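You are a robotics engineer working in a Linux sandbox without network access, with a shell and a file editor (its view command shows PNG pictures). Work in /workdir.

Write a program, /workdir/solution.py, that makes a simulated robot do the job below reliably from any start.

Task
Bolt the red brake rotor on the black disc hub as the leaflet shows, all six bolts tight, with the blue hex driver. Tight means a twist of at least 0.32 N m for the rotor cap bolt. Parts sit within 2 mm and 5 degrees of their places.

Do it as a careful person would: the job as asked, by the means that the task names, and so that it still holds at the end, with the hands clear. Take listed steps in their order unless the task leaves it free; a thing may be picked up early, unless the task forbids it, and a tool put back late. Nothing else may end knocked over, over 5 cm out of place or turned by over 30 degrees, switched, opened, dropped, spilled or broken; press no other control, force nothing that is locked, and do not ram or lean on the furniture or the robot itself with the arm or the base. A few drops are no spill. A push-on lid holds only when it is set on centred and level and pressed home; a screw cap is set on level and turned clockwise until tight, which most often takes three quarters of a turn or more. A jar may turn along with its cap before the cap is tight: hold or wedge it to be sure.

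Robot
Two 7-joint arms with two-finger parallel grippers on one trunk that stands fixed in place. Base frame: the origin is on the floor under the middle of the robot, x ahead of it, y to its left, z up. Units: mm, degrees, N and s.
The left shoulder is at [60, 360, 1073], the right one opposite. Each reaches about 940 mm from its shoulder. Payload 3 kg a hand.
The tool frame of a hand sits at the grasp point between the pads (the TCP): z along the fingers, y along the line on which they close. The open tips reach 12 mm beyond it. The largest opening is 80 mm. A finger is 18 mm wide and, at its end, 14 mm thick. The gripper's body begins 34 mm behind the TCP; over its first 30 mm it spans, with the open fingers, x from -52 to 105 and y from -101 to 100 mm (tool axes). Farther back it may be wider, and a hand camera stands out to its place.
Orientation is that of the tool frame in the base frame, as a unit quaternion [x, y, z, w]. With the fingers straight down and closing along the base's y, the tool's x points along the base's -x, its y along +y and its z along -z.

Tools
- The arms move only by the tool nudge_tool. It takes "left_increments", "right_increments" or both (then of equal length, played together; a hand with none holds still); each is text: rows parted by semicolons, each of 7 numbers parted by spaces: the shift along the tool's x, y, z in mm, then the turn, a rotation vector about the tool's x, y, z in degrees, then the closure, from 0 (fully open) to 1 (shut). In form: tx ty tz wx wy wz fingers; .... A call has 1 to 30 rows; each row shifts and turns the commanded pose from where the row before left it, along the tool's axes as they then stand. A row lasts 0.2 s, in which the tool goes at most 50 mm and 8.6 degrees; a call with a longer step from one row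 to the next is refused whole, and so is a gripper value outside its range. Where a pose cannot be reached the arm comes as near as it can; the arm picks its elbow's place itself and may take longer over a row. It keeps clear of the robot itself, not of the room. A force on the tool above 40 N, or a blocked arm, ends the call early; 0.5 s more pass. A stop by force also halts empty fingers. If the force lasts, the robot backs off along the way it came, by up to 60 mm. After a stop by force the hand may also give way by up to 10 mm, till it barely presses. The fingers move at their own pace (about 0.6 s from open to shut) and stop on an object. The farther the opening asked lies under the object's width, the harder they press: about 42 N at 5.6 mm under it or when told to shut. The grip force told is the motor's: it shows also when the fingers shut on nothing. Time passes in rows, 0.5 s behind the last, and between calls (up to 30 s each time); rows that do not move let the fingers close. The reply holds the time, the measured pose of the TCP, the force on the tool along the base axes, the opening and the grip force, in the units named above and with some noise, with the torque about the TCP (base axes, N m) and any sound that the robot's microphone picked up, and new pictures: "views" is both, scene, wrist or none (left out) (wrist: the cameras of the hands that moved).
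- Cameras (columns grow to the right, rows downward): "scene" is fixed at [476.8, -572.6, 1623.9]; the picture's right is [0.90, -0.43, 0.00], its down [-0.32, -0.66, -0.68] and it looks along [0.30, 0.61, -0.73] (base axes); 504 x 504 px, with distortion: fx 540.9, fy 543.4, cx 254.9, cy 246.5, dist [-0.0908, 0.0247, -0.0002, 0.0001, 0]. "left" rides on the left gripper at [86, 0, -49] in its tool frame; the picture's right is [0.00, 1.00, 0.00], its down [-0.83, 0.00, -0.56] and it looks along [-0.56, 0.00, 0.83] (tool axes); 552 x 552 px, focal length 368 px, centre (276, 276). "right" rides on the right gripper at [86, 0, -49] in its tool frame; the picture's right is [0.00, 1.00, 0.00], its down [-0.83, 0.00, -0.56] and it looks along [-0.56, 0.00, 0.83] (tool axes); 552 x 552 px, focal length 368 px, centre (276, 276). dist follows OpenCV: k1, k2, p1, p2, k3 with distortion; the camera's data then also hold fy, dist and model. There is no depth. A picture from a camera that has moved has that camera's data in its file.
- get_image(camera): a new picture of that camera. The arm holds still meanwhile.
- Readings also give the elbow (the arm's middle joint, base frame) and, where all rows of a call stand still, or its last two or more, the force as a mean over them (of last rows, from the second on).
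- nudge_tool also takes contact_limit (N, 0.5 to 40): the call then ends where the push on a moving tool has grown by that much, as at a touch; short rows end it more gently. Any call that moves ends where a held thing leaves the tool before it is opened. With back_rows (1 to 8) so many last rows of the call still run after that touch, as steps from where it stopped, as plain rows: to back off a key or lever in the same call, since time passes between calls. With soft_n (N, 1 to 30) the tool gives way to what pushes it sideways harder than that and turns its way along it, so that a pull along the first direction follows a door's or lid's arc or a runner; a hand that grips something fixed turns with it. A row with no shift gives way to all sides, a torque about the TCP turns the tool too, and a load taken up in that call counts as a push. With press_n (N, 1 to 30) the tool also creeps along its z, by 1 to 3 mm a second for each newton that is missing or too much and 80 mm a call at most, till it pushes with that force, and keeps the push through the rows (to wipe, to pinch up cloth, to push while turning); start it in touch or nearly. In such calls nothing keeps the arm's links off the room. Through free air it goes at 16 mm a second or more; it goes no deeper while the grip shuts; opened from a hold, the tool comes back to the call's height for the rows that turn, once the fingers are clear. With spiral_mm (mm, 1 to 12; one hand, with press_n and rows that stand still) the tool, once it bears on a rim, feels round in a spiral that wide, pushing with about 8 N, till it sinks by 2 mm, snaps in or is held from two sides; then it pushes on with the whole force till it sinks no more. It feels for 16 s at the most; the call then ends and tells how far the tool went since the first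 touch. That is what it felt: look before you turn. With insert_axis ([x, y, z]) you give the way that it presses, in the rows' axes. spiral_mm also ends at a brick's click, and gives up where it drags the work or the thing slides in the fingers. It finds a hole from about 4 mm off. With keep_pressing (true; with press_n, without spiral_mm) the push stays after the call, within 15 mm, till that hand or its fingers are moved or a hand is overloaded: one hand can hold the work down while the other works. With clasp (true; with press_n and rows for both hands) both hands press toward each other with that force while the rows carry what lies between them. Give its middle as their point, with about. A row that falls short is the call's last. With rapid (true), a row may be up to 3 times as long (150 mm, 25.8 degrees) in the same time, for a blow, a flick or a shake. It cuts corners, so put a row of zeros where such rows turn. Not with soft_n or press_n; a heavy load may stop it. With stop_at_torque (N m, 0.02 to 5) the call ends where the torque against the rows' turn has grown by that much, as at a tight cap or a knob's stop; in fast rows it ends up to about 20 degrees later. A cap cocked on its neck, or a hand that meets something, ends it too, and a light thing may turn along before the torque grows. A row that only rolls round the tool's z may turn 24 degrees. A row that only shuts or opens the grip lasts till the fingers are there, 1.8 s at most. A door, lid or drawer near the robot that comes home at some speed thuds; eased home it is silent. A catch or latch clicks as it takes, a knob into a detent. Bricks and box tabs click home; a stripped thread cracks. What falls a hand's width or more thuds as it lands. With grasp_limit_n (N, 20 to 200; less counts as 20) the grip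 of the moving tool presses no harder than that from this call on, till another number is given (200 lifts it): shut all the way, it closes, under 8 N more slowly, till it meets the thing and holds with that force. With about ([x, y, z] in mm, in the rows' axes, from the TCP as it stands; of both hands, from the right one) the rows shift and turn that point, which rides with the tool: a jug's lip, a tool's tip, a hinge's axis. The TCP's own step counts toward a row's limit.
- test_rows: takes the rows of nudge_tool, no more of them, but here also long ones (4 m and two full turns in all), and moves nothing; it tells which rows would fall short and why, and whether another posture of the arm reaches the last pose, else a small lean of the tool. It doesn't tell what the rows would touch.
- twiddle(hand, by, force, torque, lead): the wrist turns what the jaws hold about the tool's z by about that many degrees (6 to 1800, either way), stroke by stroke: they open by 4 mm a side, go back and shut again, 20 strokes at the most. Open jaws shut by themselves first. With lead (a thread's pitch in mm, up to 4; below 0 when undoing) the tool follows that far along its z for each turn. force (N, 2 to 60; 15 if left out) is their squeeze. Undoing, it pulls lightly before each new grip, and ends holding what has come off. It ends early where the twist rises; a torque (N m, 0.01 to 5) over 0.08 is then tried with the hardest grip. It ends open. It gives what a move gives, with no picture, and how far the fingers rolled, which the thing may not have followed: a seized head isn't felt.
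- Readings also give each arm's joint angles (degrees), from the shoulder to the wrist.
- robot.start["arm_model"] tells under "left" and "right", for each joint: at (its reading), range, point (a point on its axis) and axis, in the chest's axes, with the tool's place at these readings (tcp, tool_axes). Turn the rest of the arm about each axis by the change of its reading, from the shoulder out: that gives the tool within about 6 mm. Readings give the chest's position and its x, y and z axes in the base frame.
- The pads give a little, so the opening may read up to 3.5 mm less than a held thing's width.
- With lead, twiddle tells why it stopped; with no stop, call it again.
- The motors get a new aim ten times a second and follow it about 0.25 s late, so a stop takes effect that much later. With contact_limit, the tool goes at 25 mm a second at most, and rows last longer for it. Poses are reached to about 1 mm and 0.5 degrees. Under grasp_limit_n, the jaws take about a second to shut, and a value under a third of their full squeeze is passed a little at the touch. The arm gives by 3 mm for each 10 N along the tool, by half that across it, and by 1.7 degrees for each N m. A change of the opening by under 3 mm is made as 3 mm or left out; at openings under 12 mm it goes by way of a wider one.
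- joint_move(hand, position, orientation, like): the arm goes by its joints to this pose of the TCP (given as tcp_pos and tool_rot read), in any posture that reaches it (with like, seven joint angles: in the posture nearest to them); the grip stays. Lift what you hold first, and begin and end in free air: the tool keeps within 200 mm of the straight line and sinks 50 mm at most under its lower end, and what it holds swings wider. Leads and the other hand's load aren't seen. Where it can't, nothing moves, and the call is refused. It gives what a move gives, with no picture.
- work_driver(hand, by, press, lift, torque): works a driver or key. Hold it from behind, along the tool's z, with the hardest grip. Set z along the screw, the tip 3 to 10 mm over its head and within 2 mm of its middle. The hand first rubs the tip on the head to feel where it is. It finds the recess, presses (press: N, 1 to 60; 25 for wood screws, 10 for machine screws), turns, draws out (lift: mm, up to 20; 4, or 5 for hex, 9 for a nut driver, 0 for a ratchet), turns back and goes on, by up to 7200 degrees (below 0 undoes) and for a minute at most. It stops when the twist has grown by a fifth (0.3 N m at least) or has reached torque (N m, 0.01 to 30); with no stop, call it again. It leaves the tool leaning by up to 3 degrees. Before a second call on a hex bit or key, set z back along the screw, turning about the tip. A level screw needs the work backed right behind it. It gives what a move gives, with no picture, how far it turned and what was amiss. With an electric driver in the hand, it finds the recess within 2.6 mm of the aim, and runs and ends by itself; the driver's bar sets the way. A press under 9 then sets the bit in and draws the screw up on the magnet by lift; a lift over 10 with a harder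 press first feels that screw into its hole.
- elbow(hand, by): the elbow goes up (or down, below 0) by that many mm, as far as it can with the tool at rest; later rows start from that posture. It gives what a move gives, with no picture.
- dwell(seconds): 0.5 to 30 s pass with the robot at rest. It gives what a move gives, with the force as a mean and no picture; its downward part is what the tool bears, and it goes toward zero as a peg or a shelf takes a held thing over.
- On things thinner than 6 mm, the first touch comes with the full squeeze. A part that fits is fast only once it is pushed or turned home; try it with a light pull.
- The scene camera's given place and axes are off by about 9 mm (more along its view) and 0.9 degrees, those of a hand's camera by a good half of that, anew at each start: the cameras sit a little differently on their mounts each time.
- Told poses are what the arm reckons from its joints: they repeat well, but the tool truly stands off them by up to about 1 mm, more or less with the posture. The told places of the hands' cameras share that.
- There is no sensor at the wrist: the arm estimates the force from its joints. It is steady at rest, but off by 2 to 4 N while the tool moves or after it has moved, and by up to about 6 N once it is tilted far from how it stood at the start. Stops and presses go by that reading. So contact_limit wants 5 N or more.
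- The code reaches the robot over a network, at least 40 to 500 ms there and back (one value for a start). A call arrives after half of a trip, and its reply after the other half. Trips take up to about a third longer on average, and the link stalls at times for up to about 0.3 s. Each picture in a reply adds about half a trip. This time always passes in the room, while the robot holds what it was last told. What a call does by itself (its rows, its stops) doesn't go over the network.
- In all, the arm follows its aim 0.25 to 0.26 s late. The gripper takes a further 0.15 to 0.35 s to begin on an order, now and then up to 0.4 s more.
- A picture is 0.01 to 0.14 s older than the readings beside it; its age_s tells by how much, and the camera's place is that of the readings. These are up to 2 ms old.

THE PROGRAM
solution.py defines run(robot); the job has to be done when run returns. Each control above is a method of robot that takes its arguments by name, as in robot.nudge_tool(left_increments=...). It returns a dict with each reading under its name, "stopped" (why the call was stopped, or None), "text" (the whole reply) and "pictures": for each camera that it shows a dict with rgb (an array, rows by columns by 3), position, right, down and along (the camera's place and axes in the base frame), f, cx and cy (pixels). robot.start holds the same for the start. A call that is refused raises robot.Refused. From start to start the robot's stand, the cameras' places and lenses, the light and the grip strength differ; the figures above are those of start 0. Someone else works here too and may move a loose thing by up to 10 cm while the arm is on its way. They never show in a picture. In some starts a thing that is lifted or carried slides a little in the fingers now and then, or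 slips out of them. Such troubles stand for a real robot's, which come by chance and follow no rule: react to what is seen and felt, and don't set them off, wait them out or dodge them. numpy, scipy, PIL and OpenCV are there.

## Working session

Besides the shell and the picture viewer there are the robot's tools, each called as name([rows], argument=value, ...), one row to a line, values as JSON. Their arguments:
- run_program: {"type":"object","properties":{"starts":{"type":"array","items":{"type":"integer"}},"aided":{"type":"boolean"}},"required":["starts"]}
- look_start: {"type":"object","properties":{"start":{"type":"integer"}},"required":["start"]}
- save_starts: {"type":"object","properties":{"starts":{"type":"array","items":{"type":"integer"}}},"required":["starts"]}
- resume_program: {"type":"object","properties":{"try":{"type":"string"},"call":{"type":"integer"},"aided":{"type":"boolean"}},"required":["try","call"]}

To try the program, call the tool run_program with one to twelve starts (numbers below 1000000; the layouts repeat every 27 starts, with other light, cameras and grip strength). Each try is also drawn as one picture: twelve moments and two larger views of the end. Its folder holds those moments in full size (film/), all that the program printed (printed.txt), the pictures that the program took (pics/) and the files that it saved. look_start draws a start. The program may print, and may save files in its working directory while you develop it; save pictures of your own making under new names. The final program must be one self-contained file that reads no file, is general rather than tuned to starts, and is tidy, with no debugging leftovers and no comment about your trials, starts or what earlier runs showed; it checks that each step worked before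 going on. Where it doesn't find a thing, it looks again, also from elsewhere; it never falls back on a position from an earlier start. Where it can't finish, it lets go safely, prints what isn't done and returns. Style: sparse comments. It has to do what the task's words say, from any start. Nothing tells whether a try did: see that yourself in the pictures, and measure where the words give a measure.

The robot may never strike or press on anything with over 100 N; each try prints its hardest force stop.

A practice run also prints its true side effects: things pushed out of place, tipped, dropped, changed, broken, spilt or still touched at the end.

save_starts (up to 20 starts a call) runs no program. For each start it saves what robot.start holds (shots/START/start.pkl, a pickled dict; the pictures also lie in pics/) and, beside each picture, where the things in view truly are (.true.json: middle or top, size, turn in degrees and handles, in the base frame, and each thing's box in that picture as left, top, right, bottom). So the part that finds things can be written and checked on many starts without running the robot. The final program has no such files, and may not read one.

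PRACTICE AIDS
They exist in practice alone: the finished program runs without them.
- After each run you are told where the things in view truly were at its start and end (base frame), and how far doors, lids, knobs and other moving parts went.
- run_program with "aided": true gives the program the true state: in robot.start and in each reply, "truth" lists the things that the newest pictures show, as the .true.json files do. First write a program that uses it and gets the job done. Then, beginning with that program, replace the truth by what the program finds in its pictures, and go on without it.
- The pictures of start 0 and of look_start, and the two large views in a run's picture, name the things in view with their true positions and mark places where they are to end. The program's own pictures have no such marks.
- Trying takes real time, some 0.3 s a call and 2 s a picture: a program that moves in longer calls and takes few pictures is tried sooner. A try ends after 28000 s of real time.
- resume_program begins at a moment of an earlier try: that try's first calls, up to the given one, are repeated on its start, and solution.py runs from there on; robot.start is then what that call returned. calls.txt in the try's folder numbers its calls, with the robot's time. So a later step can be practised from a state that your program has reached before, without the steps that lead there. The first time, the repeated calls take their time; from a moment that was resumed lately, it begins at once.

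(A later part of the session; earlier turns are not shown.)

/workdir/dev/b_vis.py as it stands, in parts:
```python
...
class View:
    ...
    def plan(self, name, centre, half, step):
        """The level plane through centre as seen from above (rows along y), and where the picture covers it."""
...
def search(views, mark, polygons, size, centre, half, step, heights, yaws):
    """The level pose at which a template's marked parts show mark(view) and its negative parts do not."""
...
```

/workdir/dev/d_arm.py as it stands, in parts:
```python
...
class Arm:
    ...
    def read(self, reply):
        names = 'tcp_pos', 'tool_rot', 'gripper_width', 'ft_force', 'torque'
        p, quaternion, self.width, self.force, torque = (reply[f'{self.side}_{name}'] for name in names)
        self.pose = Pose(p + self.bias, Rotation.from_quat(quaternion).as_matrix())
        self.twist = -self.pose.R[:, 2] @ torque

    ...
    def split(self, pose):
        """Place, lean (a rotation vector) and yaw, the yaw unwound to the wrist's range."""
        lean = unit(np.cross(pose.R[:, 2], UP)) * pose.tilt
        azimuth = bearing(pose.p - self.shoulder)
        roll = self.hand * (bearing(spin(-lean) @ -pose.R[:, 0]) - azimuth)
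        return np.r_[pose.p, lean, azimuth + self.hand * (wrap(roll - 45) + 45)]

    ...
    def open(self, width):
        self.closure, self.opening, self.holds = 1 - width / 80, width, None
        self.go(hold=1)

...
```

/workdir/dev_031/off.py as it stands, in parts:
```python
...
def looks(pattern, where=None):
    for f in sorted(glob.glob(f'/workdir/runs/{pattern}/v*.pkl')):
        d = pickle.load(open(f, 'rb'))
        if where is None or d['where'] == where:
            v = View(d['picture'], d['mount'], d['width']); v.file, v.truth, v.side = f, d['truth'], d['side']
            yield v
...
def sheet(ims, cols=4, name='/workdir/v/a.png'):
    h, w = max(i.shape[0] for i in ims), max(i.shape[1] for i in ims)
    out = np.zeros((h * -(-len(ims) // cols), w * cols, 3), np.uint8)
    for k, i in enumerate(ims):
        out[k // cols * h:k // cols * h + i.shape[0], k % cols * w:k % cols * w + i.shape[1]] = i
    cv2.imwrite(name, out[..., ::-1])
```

```bash
cd /workdir && for p in "114 165 191" "115 216 223" "116 160 174" "117 119 145" "118 159 181" "119 188 196" "120 209 235"; do set -- $p; echo "== $1"; awk -v a=$2 -v b=$3 '$1>=a && $1<=b' runs/032_start$1/trace.txt | grep -E " r go|TRUE rotor cap|TROUB" | awk '{ if ($3=="r") {w=""; for(i=1;i<=NF;i++) if($i=="w") w=$(i+1); printf "%s(%s) n%s z%s w%s | ", $1,$2,$5,$8,w} else if ($3=="TRUE") printf "\n   T %s %s %s yaw %s tilt %s\n", $7,$8,$9,$10,$11; else print $0}'; done
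```

```text
== 114
165(296.9) n13 z953.55 w6.40 | 166(298.4) n4 z955.85 w6.40 | 167(299.9) n4 z954.25 w6.40 |  167  299.9 ##### TROUBLE the bolt does not enter its hole
172(308.8) n28 z1150.95 w6.40 | 173(312.2) n13 z1194.55 w6.40 | 
   T [545.00 41.00 1180.00] yaw -62.00 tilt 1
175(314.7) n7 z1031.22 w6.40 | 
   T [627.00 69.00 1018.00] yaw -42.00 tilt 15
177(318.0) n11 z1040.13 w6.40 | 
   T [638.00 106.00 1025.00] yaw -112.00 tilt 0
179(323.4) n21 z1040.06 w6.40 | 
   T [666.00 85.00 1025.00] yaw 38.00 tilt 1
181(327.1) n13 z1039.72 w6.40 | 
   T [672.00 107.00 1025.00] yaw 118.00 tilt 0
183(334.2) n28 z1074.14 w6.40 | 
   T [577.00 -183.00 1058.00] yaw -83.00 tilt 1
185(336.7) n6 z958.17 w6.40 | 
   T [613.00 -132.00 944.00] yaw -67.00 tilt 15
187(339.9) n11 z976.10 w6.40 | 
   T [645.00 -80.00 961.00] yaw -117.00 tilt 0
189(344.6) n18 z976.22 w6.40 | 
   T [680.00 -147.00 961.00] yaw -7.00 tilt 1
191(348.2) n13 z1153.72 w0.00 |  191  348.2 ##### TROUBLE the bolt is not in the fingers
== 115
216(330.1) n15 z955.30 w5.90 | 217(331.5) n4 z958.40 w5.90 | 218(332.9) n4 z955.10 w5.90 |  218  332.9 ##### TROUBLE the bolt does not enter its hole
223(338.8) n27 z1074.10 w0.00 |  223  338.8 ##### TROUBLE the bolt is not in the fingers
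== 116
160(311.0) n13 z954.65 w6.50 | 161(312.7) n4 z957.75 w6.50 | 162(314.4) n4 z956.15 w6.50 |  162  314.4 ##### TROUBLE the bolt does not enter its hole
167(324.1) n27 z1148.45 w6.50 | 168(327.4) n12 z1195.75 w6.30 | 
   T [581.00 -8.00 1179.00] yaw -69.00 tilt 1
170(330.4) n7 z1031.26 w6.50 | 
   T [666.00 10.00 1015.00] yaw -49.00 tilt 14
172(334.1) n11 z1040.47 w6.50 | 
   T [681.00 46.00 1023.00] yaw -119.00 tilt 1
174(337.1) n21 z1040.61 w0.00 |  174  337.1 ##### TROUBLE the bolt is not in the fingers
== 117
119(248.4) n7 z951.10 w6.80 | 120(250.1) n4 z954.20 w6.80 | 121(251.8) n4 z955.90 w6.80 |  121  251.8 ##### TROUBLE the bolt does not enter its hole
126(258.7) n13 z1148.00 w6.20 | 127(261.8) n11 z1196.10 w6.20 | 
   T [612.00 -65.00 1180.00] yaw -14.00 tilt 0
129(264.8) n7 z1031.56 w6.20 | 
   T [696.00 -56.00 1015.00] yaw 6.00 tilt 15
131(268.5) n11 z1040.39 w6.20 | 
   T [714.00 -18.00 1023.00] yaw -64.00 tilt 0
133(274.2) n21 z1040.02 w6.20 | 
   T [743.00 -49.00 1023.00] yaw 86.00 tilt 0
135(278.3) n13 z1040.95 w6.20 | 
   T [754.00 -24.00 1023.00] yaw 166.00 tilt 0
137(285.5) n26 z1074.24 w6.20 | 
   T [574.00 -186.00 1057.00] yaw -23.00 tilt 0
139(288.3) n6 z957.89 w6.20 | 
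   T [559.00 -221.00 941.00] yaw -15.00 tilt 15
141(292.0) n11 z975.38 w6.20 | 
   T [597.00 -171.00 958.00] yaw -64.00 tilt 0
143(297.1) n18 z975.92 w6.20 | 
   T [626.00 -248.00 959.00] yaw 46.00 tilt 0
145(300.5) n12 z1104.83 w0.00 |  145  300.5 ##### TROUBLE the bolt is not in the fingers
== 118
159(273.7) n14 z955.41 w6.20 | 160(275.2) n4 z958.71 w6.20 | 161(276.7) n4 z956.01 w6.20 |  161  276.7 ##### TROUBLE the bolt does not enter its hole
166(285.3) n28 z1148.41 w6.20 | 167(288.4) n12 z1196.11 w6.20 | 
   T [592.00 -39.00 1179.00] yaw -71.00 tilt 0
169(290.8) n7 z1032.31 w6.20 | 
   T [677.00 -26.00 1016.00] yaw -51.00 tilt 15
171(294.0) n11 z1041.10 w6.20 | 
   T [694.00 9.00 1024.00] yaw -121.00 tilt 0
173(299.1) n21 z1041.60 w6.20 | 
   T [719.00 -16.00 1024.00] yaw 28.00 tilt 0
175(302.5) n12 z1041.62 w6.20 | 
   T [727.00 6.00 1024.00] yaw 108.00 tilt 0
177(309.3) n27 z1074.17 w6.20 | 
   T [577.00 -185.00 1056.00] yaw -84.00 tilt 0
179(311.7) n6 z957.93 w6.20 | 
   T [662.00 -220.00 942.00] yaw -77.00 tilt 15
181(313.2) n11 z978.62 w0.00 |  181  313.2 ##### TROUBLE the bolt is not in the fingers
== 119
188(297.4) n13 z954.63 w6.30 | 189(298.7) n4 z957.83 w6.30 | 190(299.9) n3 z955.53 w6.30 |  190  299.9 ##### TROUBLE the bolt does not enter its hole
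195(305.5) n13 z1148.53 w6.30 | 196(307.1) n12 z1174.73 w0.00 |  196  307.1 ##### TROUBLE the bolt is not in the fingers
== 120
209(368.6) n7 z950.46 w6.90 | 210(370.2) n4 z953.66 w6.90 | 211(371.8) n4 z955.96 w6.90 |  211  371.8 ##### TROUBLE the bolt does not enter its hole
216(380.9) n27 z1151.26 w6.90 | 217(384.2) n12 z1195.86 w6.30 | 
   T [565.00 -26.00 1179.00] yaw -69.00 tilt 0
219(387.0) n7 z1031.35 w6.30 | 
   T [652.00 -10.00 1016.00] yaw -50.00 tilt 15
221(390.6) n11 z1040.02 w6.30 | 
   T [665.00 31.00 1022.00] yaw -119.00 tilt 0
223(396.1) n21 z1039.94 w6.40 | 
   T [695.00 2.00 1023.00] yaw 31.00 tilt 0
225(399.9) n13 z1040.19 w6.40 | 
   T [705.00 27.00 1023.00] yaw 111.00 tilt 0
227(407.0) n27 z1072.93 w6.40 | 
   T [574.00 -186.00 1056.00] yaw -83.00 tilt 0
229(409.6) n6 z957.53 w6.40 | 
   T [511.00 -180.00 941.00] yaw -69.00 tilt 15
231(413.1) n11 z975.94 w6.40 | 
   T [544.00 -126.00 959.00] yaw -118.00 tilt 0
233(418.0) n18 z976.21 w6.40 | 
   T [580.00 -198.00 959.00] yaw -9.00 tilt 0
235(420.3) n13 z1048.90 w0.00 |  235  420.3 ##### TROUBLE the bolt is not in the fingers
```

```bash
cd /workdir && cat dev/off.py; grep -n "driver\|handle\|stowed" runs/032_start113/trace.txt | cut -c1-200 | head -90
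```

```text
import glob, pickle, sys, re
exec(''.join(open(f'/workdir/dev/{n}.py').read() for n in ('a_head', 'b_vis', 'c_parts', 'd_arm', 'e_job')))
np.set_printoptions(suppress=True, precision=2, linewidth=220)
Pose.__repr__ = lambda s: '<%.2f %.2f %.2f y%.2f t%.2f>' % (*s.p, s.yaw, s.tilt)
def looks(pattern, where=None):
    for f in sorted(glob.glob(f'/workdir/runs/{pattern}/v*.pkl')):
        d = pickle.load(open(f, 'rb'))
        if where is None or d['where'] == where:
            v = View(d['picture'], d['mount'], d['width']); v.file, v.truth, v.side = f, d['truth'], d['side']
            yield v
def after(v, word):
    n = int(v.file[-7:-4]); lines = open(v.file[:-8] + 'trace.txt').read().split('\n')
    i = next(k for k, l in enumerate(lines) if f' look {n} ' in l)
    for l in lines[i + 1:]:
        if ' look ' in l: return
        if l[12:].startswith(word): return l[12:]
def pose_of(text):
    x, y, z, yaw = map(float, re.search(r'<(\S+) (\S+) (\S+) y(\S+) ', text).groups())
    return upright(vec(x, y, z), yaw)
def draw(v, parts, scale=3, crop=None):
    im = cv2.resize(v.rgb.astype(np.uint8), None, fx=scale, fy=scale, interpolation=cv2.INTER_CUBIC)
    for model, pose in parts:
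        e = find_edges(v, model, pose, 2)
        for uv in v.project(pose(e[:, :3])):
            cv2.circle(im, tuple(np.round((uv + .5) * scale - .5).astype(int)), 1, (0, 255, 0), -1)
    if crop is not None:
        c = (v.project(crop[0]) * scale).astype(int); h = crop[1] * scale
        im = cv2.copyMakeBorder(im, h, h, h, h, cv2.BORDER_CONSTANT)[max(c[1], 0):max(c[1], 0) + 2 * h, max(c[0], 0):max(c[0], 0) + 2 * h]
    return im
def sheet(ims, cols=4, name='/workdir/v/a.png'):
    h, w = max(i.shape[0] for i in ims), max(i.shape[1] for i in ims)
    out = np.zeros((h * -(-len(ims) // cols), w * cols, 3), np.uint8)
    for k, i in enumerate(ims):
        out[k // cols * h:k // cols * h + i.shape[0], k % cols * w:k % cols * w + i.shape[1]] = i
    cv2.imwrite(name, out[..., ::-1])
11:   8   13.7         TRUE blue hex driver [800.00 -170.00 871.00] -90.00 0 [809.00 933.00]
37:  27   47.7 handle 1.00
38:  27   47.7 driver <799.20 -169.26 921.82 y89.96 t0.00>
304: 192  330.2         NOW blue hex driver [800.00 -170.00 871.00] -90.00 0 [809.00 933.00]
309: 193  330.2         NOW blue hex driver [800.00 -170.00 871.00] -90.00 0 [809.00 933.00]
354: 220  382.3 handle 0.98
355: 220  382.3 driver <799.09 -169.10 922.03 y89.94 t0.00>
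424: 259  447.4 seen driver <799.38 -169.63 922.03 y89.93 t0.00> 1.00 moved [ 0.29 -0.53  0.  ] tried 0
430: 264  455.6         TRUE blue hex driver [800.00 -171.00 935.00] -90.00 0 [873.00 997.00]
431: 264  455.6 seen driver <799.85 -170.72 986.57 y90.25 t0.24> 0.93 moved [-0.09 -0.83  0.72] tried 0
432: 264  455.6 seen driver <799.83 -170.43 986.44 y90.25 t0.38> 0.97 moved [-0.02  0.29 -0.13] tried 0
433: 264  455.6 seen driver <799.83 -170.50 986.45 y90.25 t0.29> 0.97 moved [ 0.   -0.06  0.02] tried 0
434: 264  455.6 driver <0.61 0.11 -0.60 y-180.00 t0.31> [ -0.01   0.13 113.09]
435: 264  455.6 ===== take_driver
439: 267  463.1         TRUE blue hex driver [651.00 30.00 1007.00] 38.00 0 [945.00 1069.00]
441: 267  463.1 seen driver <652.01 31.94 1058.31 y-141.52 t0.39> 1.00 moved [-0.12  0.05 -0.08] tried 0
442: 267  463.1 seen driver <652.04 31.96 1058.32 y-141.52 t0.31> 1.00 moved [0.04 0.03 0.01] tried 0
443: 267  463.1 seen driver <652.04 31.96 1058.32 y-141.52 t0.33> 1.00 moved [-0.01 -0.01 -0.  ] tried 0
444: 267  463.1 driver <0.58 -0.00 -0.53 y180.00 t0.24> [  0.14   0.14 113.17]
502: 313  581.8         TRUE blue hex driver [674.00 61.00 1007.00] 39.00 1 [945.00 1070.00]
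504: 313  581.8 seen driver <674.43 62.54 1058.83 y-140.55 t0.31> 0.98 moved [0.09 0.1  0.18] tried 0
505: 313  581.8 seen driver <674.59 62.65 1058.81 y-140.55 t0.26> 0.98 moved [ 0.16  0.11 -0.02] tried 0
506: 313  581.8 seen driver <674.57 62.64 1058.82 y-140.55 t0.16> 0.97 moved [-0.02 -0.01  0.01] tried 0
507: 313  581.8 driver <0.88 -0.00 -0.70 y180.00 t0.25> [  1.38   0.09 113.  ]
526: 327  616.8         TRUE blue hex driver [673.00 61.00 1008.00] 39.00 1 [946.00 1071.00]
528: 327  616.8 seen driver <672.95 62.61 1059.72 y-141.16 t0.19> 1.00 moved [-0.01 -0.01  0.17] tried 0
529: 327  616.8 seen driver <673.05 62.69 1059.73 y-141.16 t0.47> 0.98 moved [0.1  0.07 0.01] tried 0
530: 327  616.8 seen driver <673.03 62.67 1059.73 y-141.16 t0.42> 0.98 moved [-0.02 -0.01 -0.  ] tried 0
531: 327  616.8 driver <0.96 0.00 -0.88 y180.00 t0.51> [  1.97   0.1  112.82]
574: 359  695.3         TRUE blue hex driver [636.00 65.00 1006.00] 41.00 1 [944.00 1069.00]
577: 359  695.3 seen driver <635.50 66.23 1057.85 y-138.59 t0.52> 1.00 moved [ 0.52  0.46 -0.05] tried 0
578: 359  695.3 seen driver <635.53 66.26 1057.86 y-138.59 t0.60> 1.00 moved [0.03 0.03 0.01] tried 0
579: 359  695.3 seen driver <635.52 66.25 1057.86 y-138.59 t0.59> 1.00 moved [-0.01 -0.01 -0.  ] tried 0
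580: 359  695.3 driver <1.69 -0.00 -0.84 y180.00 t0.58> [  2.82   0.16 112.86]
636: 403  803.5         TRUE blue hex driver [800.00 -170.00 936.00] -90.00 0 [874.00 998.00]
638: 403  803.5 seen driver <800.04 -169.92 987.51 y90.11 t0.22> 0.95 moved [-0.1  -0.35  0.23] tried 0
639: 403  803.5 seen driver <800.04 -170.02 987.55 y90.11 t0.28> 0.95 moved [ 0.01 -0.1   0.04] tried 0
640: 403  803.5 seen driver <800.04 -170.00 987.54 y90.11 t0.25> 0.95 moved [-0.    0.02 -0.01] tried 0
641: 403  803.5 driver <2.11 0.09 -1.10 y180.00 t0.68> [  3.47   0.18 112.59]
650: 410  817.3 stowed [ -0.33   0.16 -39.2 ]
653: 412  820.2 ===== return_driver
658: 415  824.1         TRUE blue hex driver [799.00 -169.00 871.00] -90.00 1 [808.00 934.00]
673: 424  838.6         TRUE blue hex driver [798.00 -169.00 871.00] -90.00 1 [808.00 934.00]
757: 466  898.2         NOW blue hex driver [799.00 -169.00 871.00] -90.00 1 [809.00 933.00]
764: 467  898.2         NOW blue hex driver [799.00 -169.00 871.00] -90.00 1 [809.00 933.00]
808: 494  947.1 handle 0.99
809: 494  947.1 driver <796.66 -167.81 921.60 y90.00 t0.00>
913: 551 1025.9         TRUE blue hex driver [802.00 -170.00 871.00] -90.00 2 [809.00 933.00]
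952: 572 1057.2         TRUE blue hex driver [799.00 -170.00 871.00] -90.00 0 [809.00 933.00]
974: 584 1074.2 seen driver <795.52 -169.19 921.60 y90.10 t0.00> 0.08 moved [-1.13 -1.39  0.  ] tried 0
975: 584 1074.2 ##### TROUBLE the driver is not where it should be
983: 585 1074.2         NOW blue hex driver [799.00 -170.00 871.00] -90.00 0 [809.00 933.00]
992: 586 1074.2         NOW blue hex driver [799.00 -170.00 871.00] -90.00 0 [809.00 933.00]
1027: 614 1123.6 handle 0.99
1028: 614 1123.6 driver <798.97 -168.90 921.82 y89.88 t0.00>
1033: 617 1127.8 seen driver <799.06 -169.21 921.82 y89.86 t0.00> 1.00 moved [ 0.09 -0.31  0.  ] tried 0
1039: 622 1136.0         TRUE blue hex driver [800.00 -170.00 935.00] -90.00 0 [873.00 997.00]
1040: 622 1136.0 seen driver <799.39 -169.61 986.37 y89.75 t0.15> 0.85 moved [-0.08 -1.18  1.05] tried 0
1041: 622 1136.0 seen driver <799.38 -169.50 986.31 y89.75 t0.23> 0.88 moved [-0.01  0.11 -0.06] tried 0
1042: 622 1136.0 seen driver <799.39 -169.53 986.33 y89.75 t0.20> 0.86 moved [ 0.   -0.03  0.01] tried 0
1043: 622 1136.0 driver <1.10 0.08 -1.00 y180.00 t0.11> [  0.91  -0.01 112.7 ]
1044: 622 1136.0 ===== take_driver
1048: 625 1143.3         TRUE blue hex driver [657.00 75.00 1007.00] 41.00 0 [945.00 1069.00]
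1050: 625 1143.3 seen driver <656.68 76.43 1058.04 y-138.58 t0.22> 1.00 moved [-0.24 -0.08 -0.31] tried 0
1051: 625 1143.3 seen driver <656.69 76.44 1058.04 y-138.58 t0.22> 1.00 moved [0.01 0.01 0.  ] tried 0
1052: 625 1143.3 seen driver <656.69 76.44 1058.04 y-138.58 t0.22> 1.00 moved [0. 0. 0.] tried 0
1053: 625 1143.3 driver <0.88 -0.01 -0.69 y180.00 t0.07> [  0.74  -0.03 113.01]
1113: 669 1254.8         TRUE blue hex driver [673.00 41.00 1008.00] 38.00 0 [945.00 1070.00]
1116: 669 1254.8 seen driver <673.26 42.56 1058.65 y-141.93 t0.27> 0.93 moved [ 0.28  0.22 -0.01] tried 0
1117: 669 1254.8 seen driver <673.28 42.56 1058.64 y-141.93 t0.34> 0.97 moved [ 0.02  0.01 -0.  ] tried 0
1118: 669 1254.8 seen driver <673.28 42.56 1058.65 y-141.93 t0.35> 0.97 moved [-0. -0.  0.] tried 0
1119: 669 1254.8 driver <1.25 -0.00 -0.68 y180.00 t0.10> [  1.3    0.2  113.02]
1180: 716 1374.9         TRUE blue hex driver [635.00 44.00 1007.00] 40.00 1 [945.00 1070.00]
1182: 716 1374.9 seen driver <635.30 45.55 1058.42 y-139.59 t0.20> 1.00 moved [0.2  0.18 0.18] tried 0
1183: 716 1374.9 seen driver <635.36 45.61 1058.41 y-139.59 t0.24> 1.00 moved [ 0.06  0.05 -0.01] tried 0
1184: 716 1374.9 seen driver <635.34 45.59 1058.41 y-139.59 t0.19> 1.00 moved [-0.02 -0.01 -0.  ] tried 0
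1185: 716 1374.9 driver <1.58 -0.01 -0.85 y180.00 t0.24> [  2.04  -0.1  112.85]
1237: 753 1475.7         TRUE blue hex driver [800.00 -169.00 937.00] -91.00 0 [875.00 999.00]
1239: 753 1475.7 seen driver <799.21 -168.52 988.48 y89.57 t0.25> 0.95 moved [-0.1   0.18  0.43] tried 0
1240: 753 1475.7 seen driver <799.22 -168.77 988.60 y89.57 t0.35> 0.85 moved [ 0.01 -0.26  0.12] tried 0
1241: 753 1475.7 seen driver <799.22 -168.71 988.58 y89.57 t0.30> 0.87 moved [-0.    0.06 -0.02] tried 0
1242: 753 1475.7 driver <1.59 0.07 -1.38 y-180.00 t0.50> [  2.56  -0.11 112.31]
1251: 760 1489.7 stowed [  0.74  -0.25 -38.95]
1254: 762 1492.5 ===== return_driver
1258: 764 1496.0         TRUE blue hex driver [801.00 -169.00 871.00] -90.00 1 [808.00 934.00]
```

View /workdir/start0/pics/000_scene.png

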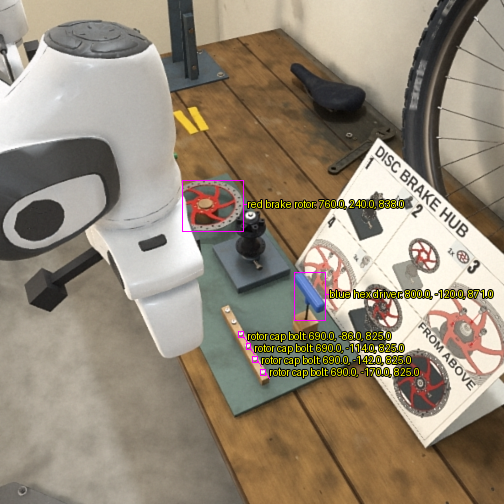

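```bash
cd /workdir && ls v | head -50; ls pics | head; ls runs | head -20; grep -l -i leaflet -r runs/*/printed.txt | head
```

```text
a.png
b.png
scenes0.png
scenes1.png
scenes2.png
003_start1
004_start1
005_start1
006_start1
007_start1
008_start1
009_start1
010_start1
011_start1
012_start1
013_start1
014_start1
015_start0
015_start10
015_start13
015_start2
015_start3
015_start4
015_start5
015_start7
runs/003_start1/printed.txt
```

```bash
cd /workdir && cat runs/003_start1/printed.txt | head -20; ls runs/003_start1 runs/003_start1/pics; python3 - <<'E'
import cv2, numpy as np, glob
ims=[]
for s in (0,1,2,3):
    f=glob.glob(f'shots/{s}/pics/*scene.png')[0]
    ims.append(cv2.imread(f))
print([i.shape for i in ims])
cv2.imwrite('v/a.png', np.vstack([np.hstack(ims[:2]),np.hstack(ims[2:])]))
E
```

```text
[{'name': 'red brake rotor', 'centre': [660.0, 190.0, 838.0], 'size': [160.0, 160.0, 2.0], 'yaw': -70.0, 'tilt': 0, 'foot_top_z': [837.0, 839.0]}, {'name': 'rotor cap bolt', 'centre': [590.0, -80.0, 825.0], 'size': [8.0, 8.0, 13.0], 'yaw': -90.0, 'tilt': 0, 'foot_top_z': [819.0, 832.0]}, {'name': 'rotor cap bolt', 'centre': [590.0, -136.0, 825.0], 'size': [8.0, 8.0, 13.0], 'yaw': -90.0, 'tilt': 0, 'foot_top_z': [819.0, 832.0]}, {'name': 'rotor cap bolt', 'centre': [590.0, -164.0, 825.0], 'size': [8.0, 8.0, 13.0], 'yaw': -90.0, 'tilt': 0, 'foot_top_z': [819.0, 832.0]}, {'name': 'rotor cap bolt', 'centre': [590.0, -192.0, 825.0], 'size': [8.0, 8.0, 13.0], 'yaw': -90.0, 'tilt': 0, 'foot_top_z': [819.0, 832.0]}, {'name': 'rotor cap bolt', 'centre': [590.0, -220.0, 825.0], 'size': [8.0, 8.0, 13.0], 'yaw': -90.0, 'tilt': 0, 'foot_top_z': [819.0, 832.0]}, {'name': 'blue hex driver', 'centre': [700.0, -170.0, 871.0], 'size': [78.0, 17.0, 124.0], 'yaw': -90.0, 'tilt': 0, 'foot_top_z':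 [809.0, 933.0]}, {'name': 'rotor leaflet', 'centre': [860.0, -230.0, 933.0], 'size': [420.0, 193.0, 265.0], 'yaw': -90.0, 'tilt': 0, 'foot_top_z': [800.0, 1065.0]}, {'name': 'black disc hub', 'centre': [685.0, 20.0, 877.0], 'size': [124.0, 114.0, 136.0], 'yaw': -90.0, 'tilt': 0, 'foot_top_z': [809.0, 945.0]}, {'name': 'rotor job board', 'centre': [640.0, 20.0, 824.0], 'size': [560.0, 240.0, 49.0], 'yaw': -90.0, 'tilt': 0, 'foot_top_z': [800.0, 849.0]}, {'name': 'green star driver', 'centre': [630.0, 479.0, 806.0], 'size': [144.0, 90.0, 18.0], 'yaw': -90.0, 'tilt': 3, 'foot_top_z': [793.0, 818.0]}]
Traceback (most recent call last):
  File "solution.py", line 64, in run
    pic = R.aim(c+[-20,0,0], 380, Rl); print(R.st())
  File "solution.py", line 52, in aim
    return self.look()
           ~~~~~~~~~^^
  File "solution.py", line 49, in look
    return self.take(self.robot.get_image(camera=self.side))['pictures'][self.side]
           ~~~~~~~~~^^^^^^^^^^^^^^^^^^^^^^^^^^^^^^^^^^^^^^^^
  File "solution.py", line 20, in take
    self.p = np.array(r[s + '_tcp_pos'], float)
                      ~^^^^^^^^^^^^^^^^
KeyError: 'right_tcp_pos'
runs/003_start1:
calls.txt
film
film.png
pics
printed.txt
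solution.py

runs/003_start1/pics:
000_left.json
000_left.png
000_right.json
000_right.png
000_scene.json
000_scene.png
003_right.json
003_right.png
[(504, 504, 3), (504, 504, 3), (504, 504, 3), (504, 504, 3)]
```

```bash
cd /workdir && ls runs/004_start1/pics; python3 - <<'E'
import cv2, numpy as np, glob
fs=sorted(glob.glob('runs/003_start1/pics/003*.png'))+sorted(glob.glob('runs/004_start1/pics/*right.png'))[1:6]
ims=[cv2.imread(f) for f in fs]
while len(ims)<6: ims.append(ims[0]*0)
cv2.imwrite('v/a.png', np.vstack([np.hstack(ims[:3]),np.hstack(ims[3:6])]))
print(fs)
E
```

```text
000_left.json
000_left.png
000_right.json
000_right.png
000_scene.json
000_scene.png
003_right.json
003_right.png
006_right.json
006_right.png
008_right.json
008_right.png
010_right.json
010_right.png
013_right.json
013_right.png
015_right.json
015_right.png
017_right.json
017_right.png
021_right.json
021_right.png
023_right.json
023_right.png
027_left.json
027_left.png
029_left.json
029_left.png
033_left.json
033_left.png
035_left.json
035_left.png
['runs/003_start1/pics/003_right.png', 'runs/004_start1/pics/003_right.png', 'runs/004_start1/pics/006_right.png', 'runs/004_start1/pics/008_right.png', 'runs/004_start1/pics/010_right.png', 'runs/004_start1/pics/013_right.png']
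```

View /workdir/v/a.png

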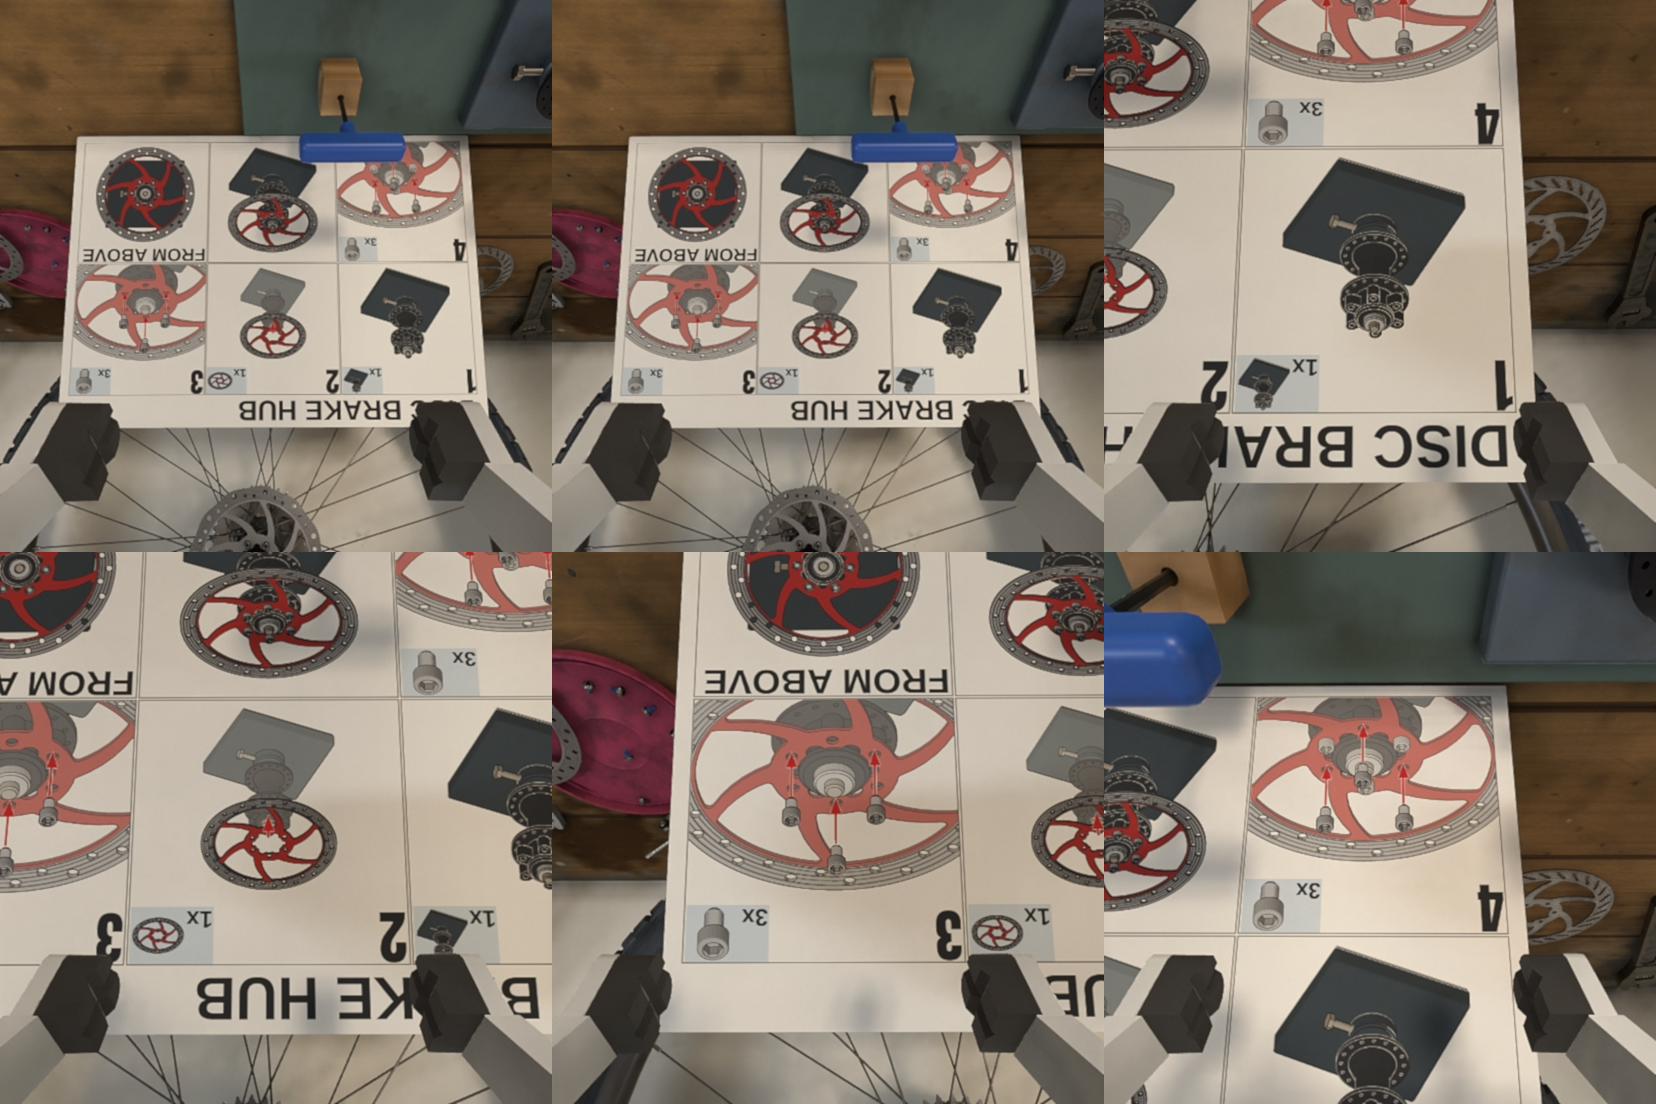

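```bash
cd /workdir && python3 - <<'E'
import re, glob, numpy as np
rows=[]
for f in sorted(glob.glob('runs/0[23]*/trace.txt')):
    L=open(f).read().split('\n'); first=False
    for i,l in enumerate(L):
        if ' plan ' in l: plan=l.split()[3:5]
        if '===== take_bolt' in l:
            first=True; w0=re.search(r' w (\S+) g (\S+)',L[i-1]).groups()
        if ' depth ' in l and first:
            first=False
            m=re.search(r'depth (\S+) \[(.*)\] <(\S+) (\S+) (\S+)',l)
            w1=re.search(r' w (\S+) g',L[i-1]).group(1)
            try: rows.append((float(plan[1]),float(m.group(3)),float(m.group(1)),float(w0[0]),float(w1),float(w0[1]),*map(float,m.group(2).split()[:2]),float(m.group(5))))
            except Exception as e: pass
R=np.array(rows); np.set_printoptions(suppress=True,precision=2,linewidth=200)
for o in np.unique(R[:,0]):
    r=R[R[:,0]==o]; print('offset',o,len(r),'x',r[:,1].mean(),r[:,1].std(), 'z', r[:,8].mean(), r[:,8].std())
    print(r[np.argsort(r[:,2])][:16])
    print(np.histogram(r[:,2],bins=np.arange(-2,3.6,.5)))
E
python3 - <<'E'
exec(open('/workdir/dev/off.py').read())
v=next(looks('032_start121','look_at'))
im=v.rgb.astype(np.uint8)
a=np.clip((im[380:530,0:150]/255.)**0.5*255*1.3,0,255).astype(np.uint8); b=np.clip((im[380:530,400:550]/255.)**0.5*255*1.3,0,255).astype(np.uint8)
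sheet([cv2.resize(x,None,fx=5,fy=5,interpolation=cv2.INTER_CUBIC) for x in (a,b)],2)
E
```

```text
offset -3.5 90 x -3.184333333333333 0.6878033472181162 z 7.989 0.24674345651573681
[[-3.5  -2.97 -1.35  6.7   6.7  39.4   0.55 -0.08  7.99]
 [-3.5  -3.93 -1.    7.    6.7  33.    0.31  0.1   7.49]
 [-3.5  -3.9  -0.93  7.3   6.9  28.    0.06 -0.64  7.9 ]
 [-3.5  -4.35  0.24  6.8   6.4  41.   -0.53 -0.47  7.19]
 [-3.5  -2.11  0.47  6.7   6.7  44.4   0.23 -0.17  7.91]
 [-3.5  -2.49  0.5   6.9   7.2  24.7   0.39  0.64  7.99]
 [-3.5  -2.88  0.96  7.3   7.2  24.8   0.22  0.23  8.09]
 [-3.5  -3.82  0.96  7.    7.   43.6   0.14  0.17  8.3 ]
 [-3.5  -2.27  1.07  7.2   6.4  41.2   0.22  0.44  8.  ]
 [-3.5  -2.22  1.15  6.8   6.5  30.9   0.07 -0.09  8.08]
 [-3.5  -2.84  1.42  7.5   7.   22.7  -0.6  -0.12  7.3 ]
 [-3.5  -3.32  1.58  7.    7.3  19.4  -0.45 -0.28  7.8 ]
 [-3.5  -2.39  1.6   7.2   6.4  41.   -0.25  0.08  7.9 ]
 [-3.5  -2.54  1.67  6.8   6.8  40.5   0.28  0.3   7.9 ]
 [-3.5  -4.25  1.71  7.    7.   33.   -0.16 -0.26  7.99]
 [-3.5  -2.86  1.78  6.7   6.7  43.8  -0.38  0.33  7.8 ]]
(array([ 0,  1,  2,  0,  2,  3,  3, 16, 52, 11,  0]), array([-2. , -1.5, -1. , -0.5,  0. ,  0.5,  1. ,  1.5,  2. ,  2.5,  3. ,  3.5]))
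offset 3.5 7 x 3.6357142857142857 0.8292484918433618 z 7.978571428571429 0.1962817633206023
[[ 3.5   4.53  1.06  7.3   7.3  25.   -0.06  0.04  7.71]
 [ 3.5   4.28  1.42  7.3   7.3  28.4  -0.18 -0.41  7.71]
 [ 3.5   4.29  1.9   7.2   6.8  41.2  -0.73 -0.41  7.99]
 [ 3.5   4.15  1.93  6.9   6.9  24.4   0.16  0.28  8.01]
 [ 3.5   3.27  1.94  6.7   6.7  39.3  -0.53  0.51  8.01]
 [ 3.5   2.59  1.99  7.    7.   33.1  -0.29 -0.01  8.12]
 [ 3.5   2.34  2.63  6.7   6.7  38.8  -0.1   0.06  8.3 ]]
(array([0, 0, 0, 0, 0, 0, 2, 4, 0, 1, 0]), array([-2. , -1.5, -1. , -0.5,  0. ,  0.5,  1. ,  1.5,  2. ,  2.5,  3. ,  3.5]))
offset 4.0 2 x 2.915 0.615 z 8.879999999999999 0.13999999999999968
[[ 4.    2.3   1.93  6.7   6.4  32.9  -0.06  0.41  9.02]
 [ 4.    3.53  2.    7.    6.9  24.1  -0.29 -0.01  8.74]]
(array([0, 0, 0, 0, 0, 0, 0, 1, 1, 0, 0]), array([-2. , -1.5, -1. , -0.5,  0. ,  0.5,  1. ,  1.5,  2. ,  2.5,  3. ,  3.5]))
offset 4.5 1 x 1.96 0.0 z 10.04 0.0
[[ 4.5   1.96  1.65  6.5   6.5  25.1   0.06 -0.03 10.04]]
(array([0, 0, 0, 0, 0, 0, 0, 1, 0, 0, 0]), array([-2. , -1.5, -1. , -0.5,  0. ,  0.5,  1. ,  1.5,  2. ,  2.5,  3. ,  3.5]))
```

View /workdir/v/a.png

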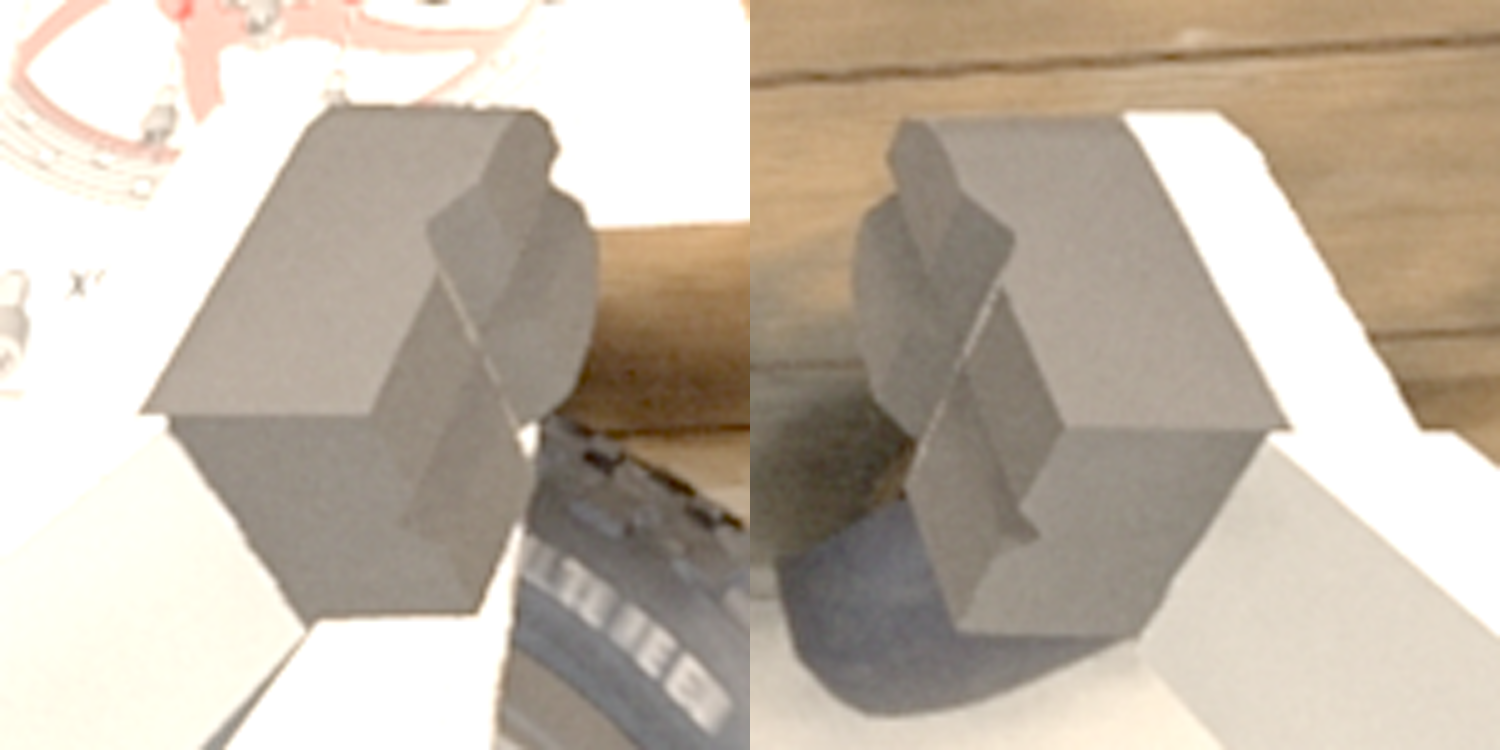

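```bash
cd /workdir && grep -E "(TRUE|NOW) (black|red)" runs/032_start104/trace.txt | head -24; for s in 112 113 114 115 116 117 118 119 120 121 122; do echo == $s; grep -E "(TRUE|NOW) (black|red)" runs/032_start$s/trace.txt | grep -E " (931|877).00\]" | awk '{print $4, $7,$8,$10}' | uniq | tail -n +2 | tr '\n' ';' | cut -c1-400; echo; done
```

```text
   6    8.2         TRUE red brake rotor [810.00 140.00 838.00] -70.00 0 [837.00 839.00]
   6    8.2         TRUE black disc hub [835.00 -30.00 877.00] -90.00 0 [809.00 945.00]
  53   96.0         TRUE black disc hub [711.00 4.00 877.00] -91.00 0 [809.00 945.00]
  70  119.7         TRUE red brake rotor [710.00 4.00 962.00] -91.00 0 [960.00 963.00]
  72  122.6         TRUE red brake rotor [711.00 5.00 938.00] -91.00 0 [936.00 940.00]
  78  135.2         TRUE red brake rotor [711.00 4.00 931.00] -91.00 0 [930.00 932.00]
 111  189.6         TRUE red brake rotor [710.00 4.00 931.00] -87.00 0 [930.00 932.00]
 131  217.4         TRUE red brake rotor [711.00 4.00 931.00] -87.00 0 [930.00 932.00]
 143  235.5         NOW red brake rotor [710.00 4.00 931.00] -87.00 0 [930.00 932.00]
 143  235.5         NOW black disc hub [711.00 4.00 877.00] -91.00 0 [809.00 945.00]
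 144  235.5         NOW red brake rotor [710.00 4.00 931.00] -87.00 0 [930.00 932.00]
 144  235.5         NOW black disc hub [711.00 4.00 877.00] -91.00 0 [809.00 945.00]
 209  342.3         NOW red brake rotor [710.00 4.00 931.00] -87.00 0 [930.00 932.00]
 209  342.3         NOW black disc hub [711.00 4.00 877.00] -91.00 0 [809.00 945.00]
 210  342.3         NOW red brake rotor [710.00 4.00 931.00] -87.00 0 [930.00 932.00]
 210  342.3         NOW black disc hub [711.00 4.00 877.00] -91.00 0 [809.00 945.00]
 275  447.4         NOW red brake rotor [710.00 4.00 931.00] -87.00 0 [930.00 932.00]
 275  447.4         NOW black disc hub [711.00 4.00 877.00] -91.00 0 [809.00 945.00]
 276  447.4         NOW red brake rotor [710.00 4.00 931.00] -87.00 0 [930.00 932.00]
 276  447.4         NOW black disc hub [711.00 4.00 877.00] -91.00 0 [809.00 945.00]
 340  551.6         NOW red brake rotor [710.00 4.00 931.00] -87.00 0 [930.00 932.00]
 340  551.6         NOW black disc hub [711.00 4.00 877.00] -91.00 0 [809.00 945.00]
 341  551.6         NOW red brake rotor [710.00 4.00 931.00] -87.00 0 [930.00 932.00]
 341  551.6         NOW black disc hub [711.00 4.00 877.00] -91.00 0 [809.00 945.00]
== 112
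black [706.00 -31.00 -91.00;black [706.00 0.00 -90.00;red [706.00 0.00 -90.00;black [706.00 0.00 -90.00;red [706.00 0.00 -90.00;black [706.00 0.00 -90.00;red [706.00 1.00 -90.00;red [706.00 1.00 -89.00;black [706.00 0.00 -90.00;red [706.00 1.00 -89.00;black [706.00 0.00 -90.00;red [706.00 1.00 -87.00;red [706.00 0.00 -92.00;black [707.00 0.00 -91.00;red [706.00 1.00 -92.00;red [706.00 0.00 -89.00;

== 113
black [655.00 52.00 -89.00;red [655.00 52.00 -89.00;red [654.00 53.00 -89.00;black [654.00 52.00 -90.00;red [654.00 52.00 -89.00;black [654.00 53.00 -89.00;black [654.00 53.00 -90.00;red [654.00 52.00 -90.00;black [655.00 52.00 -90.00;red [655.00 52.00 -87.00;black [655.00 52.00 -90.00;red [655.00 52.00 -87.00;black [655.00 52.00 -90.00;red [655.00 52.00 -87.00;red [654.00 52.00 -91.00;red [654.00

== 114
black [654.00 99.00 -89.00;red [655.00 99.00 -89.00;black [655.00 99.00 -89.00;red [655.00 99.00 -89.00;black [655.00 99.00 -89.00;red [655.00 99.00 -89.00;black [655.00 99.00 -89.00;red [655.00 99.00 -89.00;black [655.00 99.00 -89.00;red [655.00 99.00 -89.00;black [655.00 99.00 -89.00;red [655.00 99.00 -89.00;black [655.00 99.00 -89.00;red [655.00 99.00 -89.00;black [655.00 99.00 -89.00;red [655.

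== 115
red [685.00 20.00 -90.00;red [685.00 19.00 -90.00;red [685.00 19.00 -91.00;black [685.00 20.00 -90.00;red [685.00 19.00 -91.00;black [685.00 20.00 -90.00;red [685.00 19.00 -91.00;red [685.00 19.00 -88.00;red [686.00 19.00 -89.00;black [685.00 20.00 -90.00;red [686.00 19.00 -89.00;black [685.00 20.00 -90.00;red [686.00 19.00 -89.00;black [685.00 20.00 -90.00;red [686.00 19.00 -89.00;black [685.00 2

== 116
black [697.00 39.00 -90.00;red [698.00 40.00 -90.00;red [698.00 39.00 -90.00;black [698.00 39.00 -90.00;red [697.00 40.00 -90.00;red [697.00 39.00 -90.00;red [697.00 39.00 -87.00;black [697.00 39.00 -90.00;red [697.00 39.00 -87.00;black [697.00 39.00 -90.00;red [697.00 39.00 -87.00;black [697.00 39.00 -90.00;red [697.00 39.00 -87.00;black [697.00 39.00 -90.00;red [697.00 39.00 -87.00;black [697.00

== 117
red [735.00 -30.00 -91.00;red [734.00 -31.00 -91.00;black [734.00 -30.00 -90.00;black [734.00 -31.00 -90.00;red [734.00 -31.00 -91.00;black [734.00 -31.00 -90.00;red [734.00 -31.00 -91.00;black [734.00 -31.00 -90.00;red [734.00 -31.00 -91.00;black [734.00 -31.00 -90.00;red [734.00 -31.00 -91.00;black [734.00 -31.00 -90.00;red [734.00 -31.00 -91.00;black [734.00 -31.00 -90.00;red [734.00 -31.00 -91

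== 118
black [709.00 2.00 -89.00;red [710.00 2.00 -89.00;black [710.00 2.00 -89.00;red [709.00 2.00 -89.00;black [710.00 2.00 -89.00;red [709.00 2.00 -89.00;black [710.00 2.00 -89.00;red [709.00 2.00 -89.00;black [710.00 2.00 -89.00;red [709.00 2.00 -89.00;black [710.00 2.00 -89.00;red [709.00 2.00 -89.00;black [710.00 2.00 -89.00;red [709.00 2.00 -89.00;black [710.00 2.00 -89.00;red [709.00 2.00 -89.00;

== 119
black [655.00 19.00 -90.00;black [656.00 51.00 -89.00;red [655.00 52.00 -89.00;red [656.00 51.00 -89.00;red [656.00 52.00 -89.00;red [655.00 52.00 -87.00;black [656.00 51.00 -89.00;red [655.00 52.00 -87.00;black [656.00 51.00 -89.00;red [655.00 52.00 -87.00;black [656.00 51.00 -89.00;red [655.00 52.00 -87.00;black [656.00 51.00 -89.00;red [655.00 52.00 -87.00;black [656.00 51.00 -89.00;red [655.00

== 120
red [685.00 20.00 -90.00;black [685.00 20.00 -90.00;red [685.00 20.00 -90.00;black [685.00 20.00 -90.00;red [684.00 20.00 -90.00;black [684.00 20.00 -90.00;red [684.00 19.00 -90.00;black [684.00 19.00 -90.00;red [684.00 20.00 -89.00;red [684.00 20.00 -90.00;black [684.00 20.00 -90.00;red [684.00 20.00 -90.00;black [684.00 20.00 -90.00;red [684.00 20.00 -90.00;black [684.00 20.00 -90.00;red [684.00

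== 121
black [701.00 42.00 -91.00;red [701.00 42.00 -91.00;black [701.00 41.00 -91.00;red [700.00 42.00 -91.00;black [701.00 42.00 -92.00;red [701.00 43.00 -92.00;black [701.00 43.00 -92.00;

== 122
red [736.00 -30.00 -90.00;red [736.00 -31.00 -90.00;red [735.00 -31.00 -90.00;black [736.00 -30.00 -90.00;black [736.00 -31.00 -90.00;black [735.00 -31.00 -90.00;red [735.00 -31.00 -90.00;black [735.00 -31.00 -90.00;red [735.00 -31.00 -90.00;black [735.00 -31.00 -90.00;red [735.00 -31.00 -89.00;red [735.00 -30.00 -89.00;black [735.00 -31.00 -90.00;red [735.00 -30.00 -89.00;black [735.00 -31.00 -90
```

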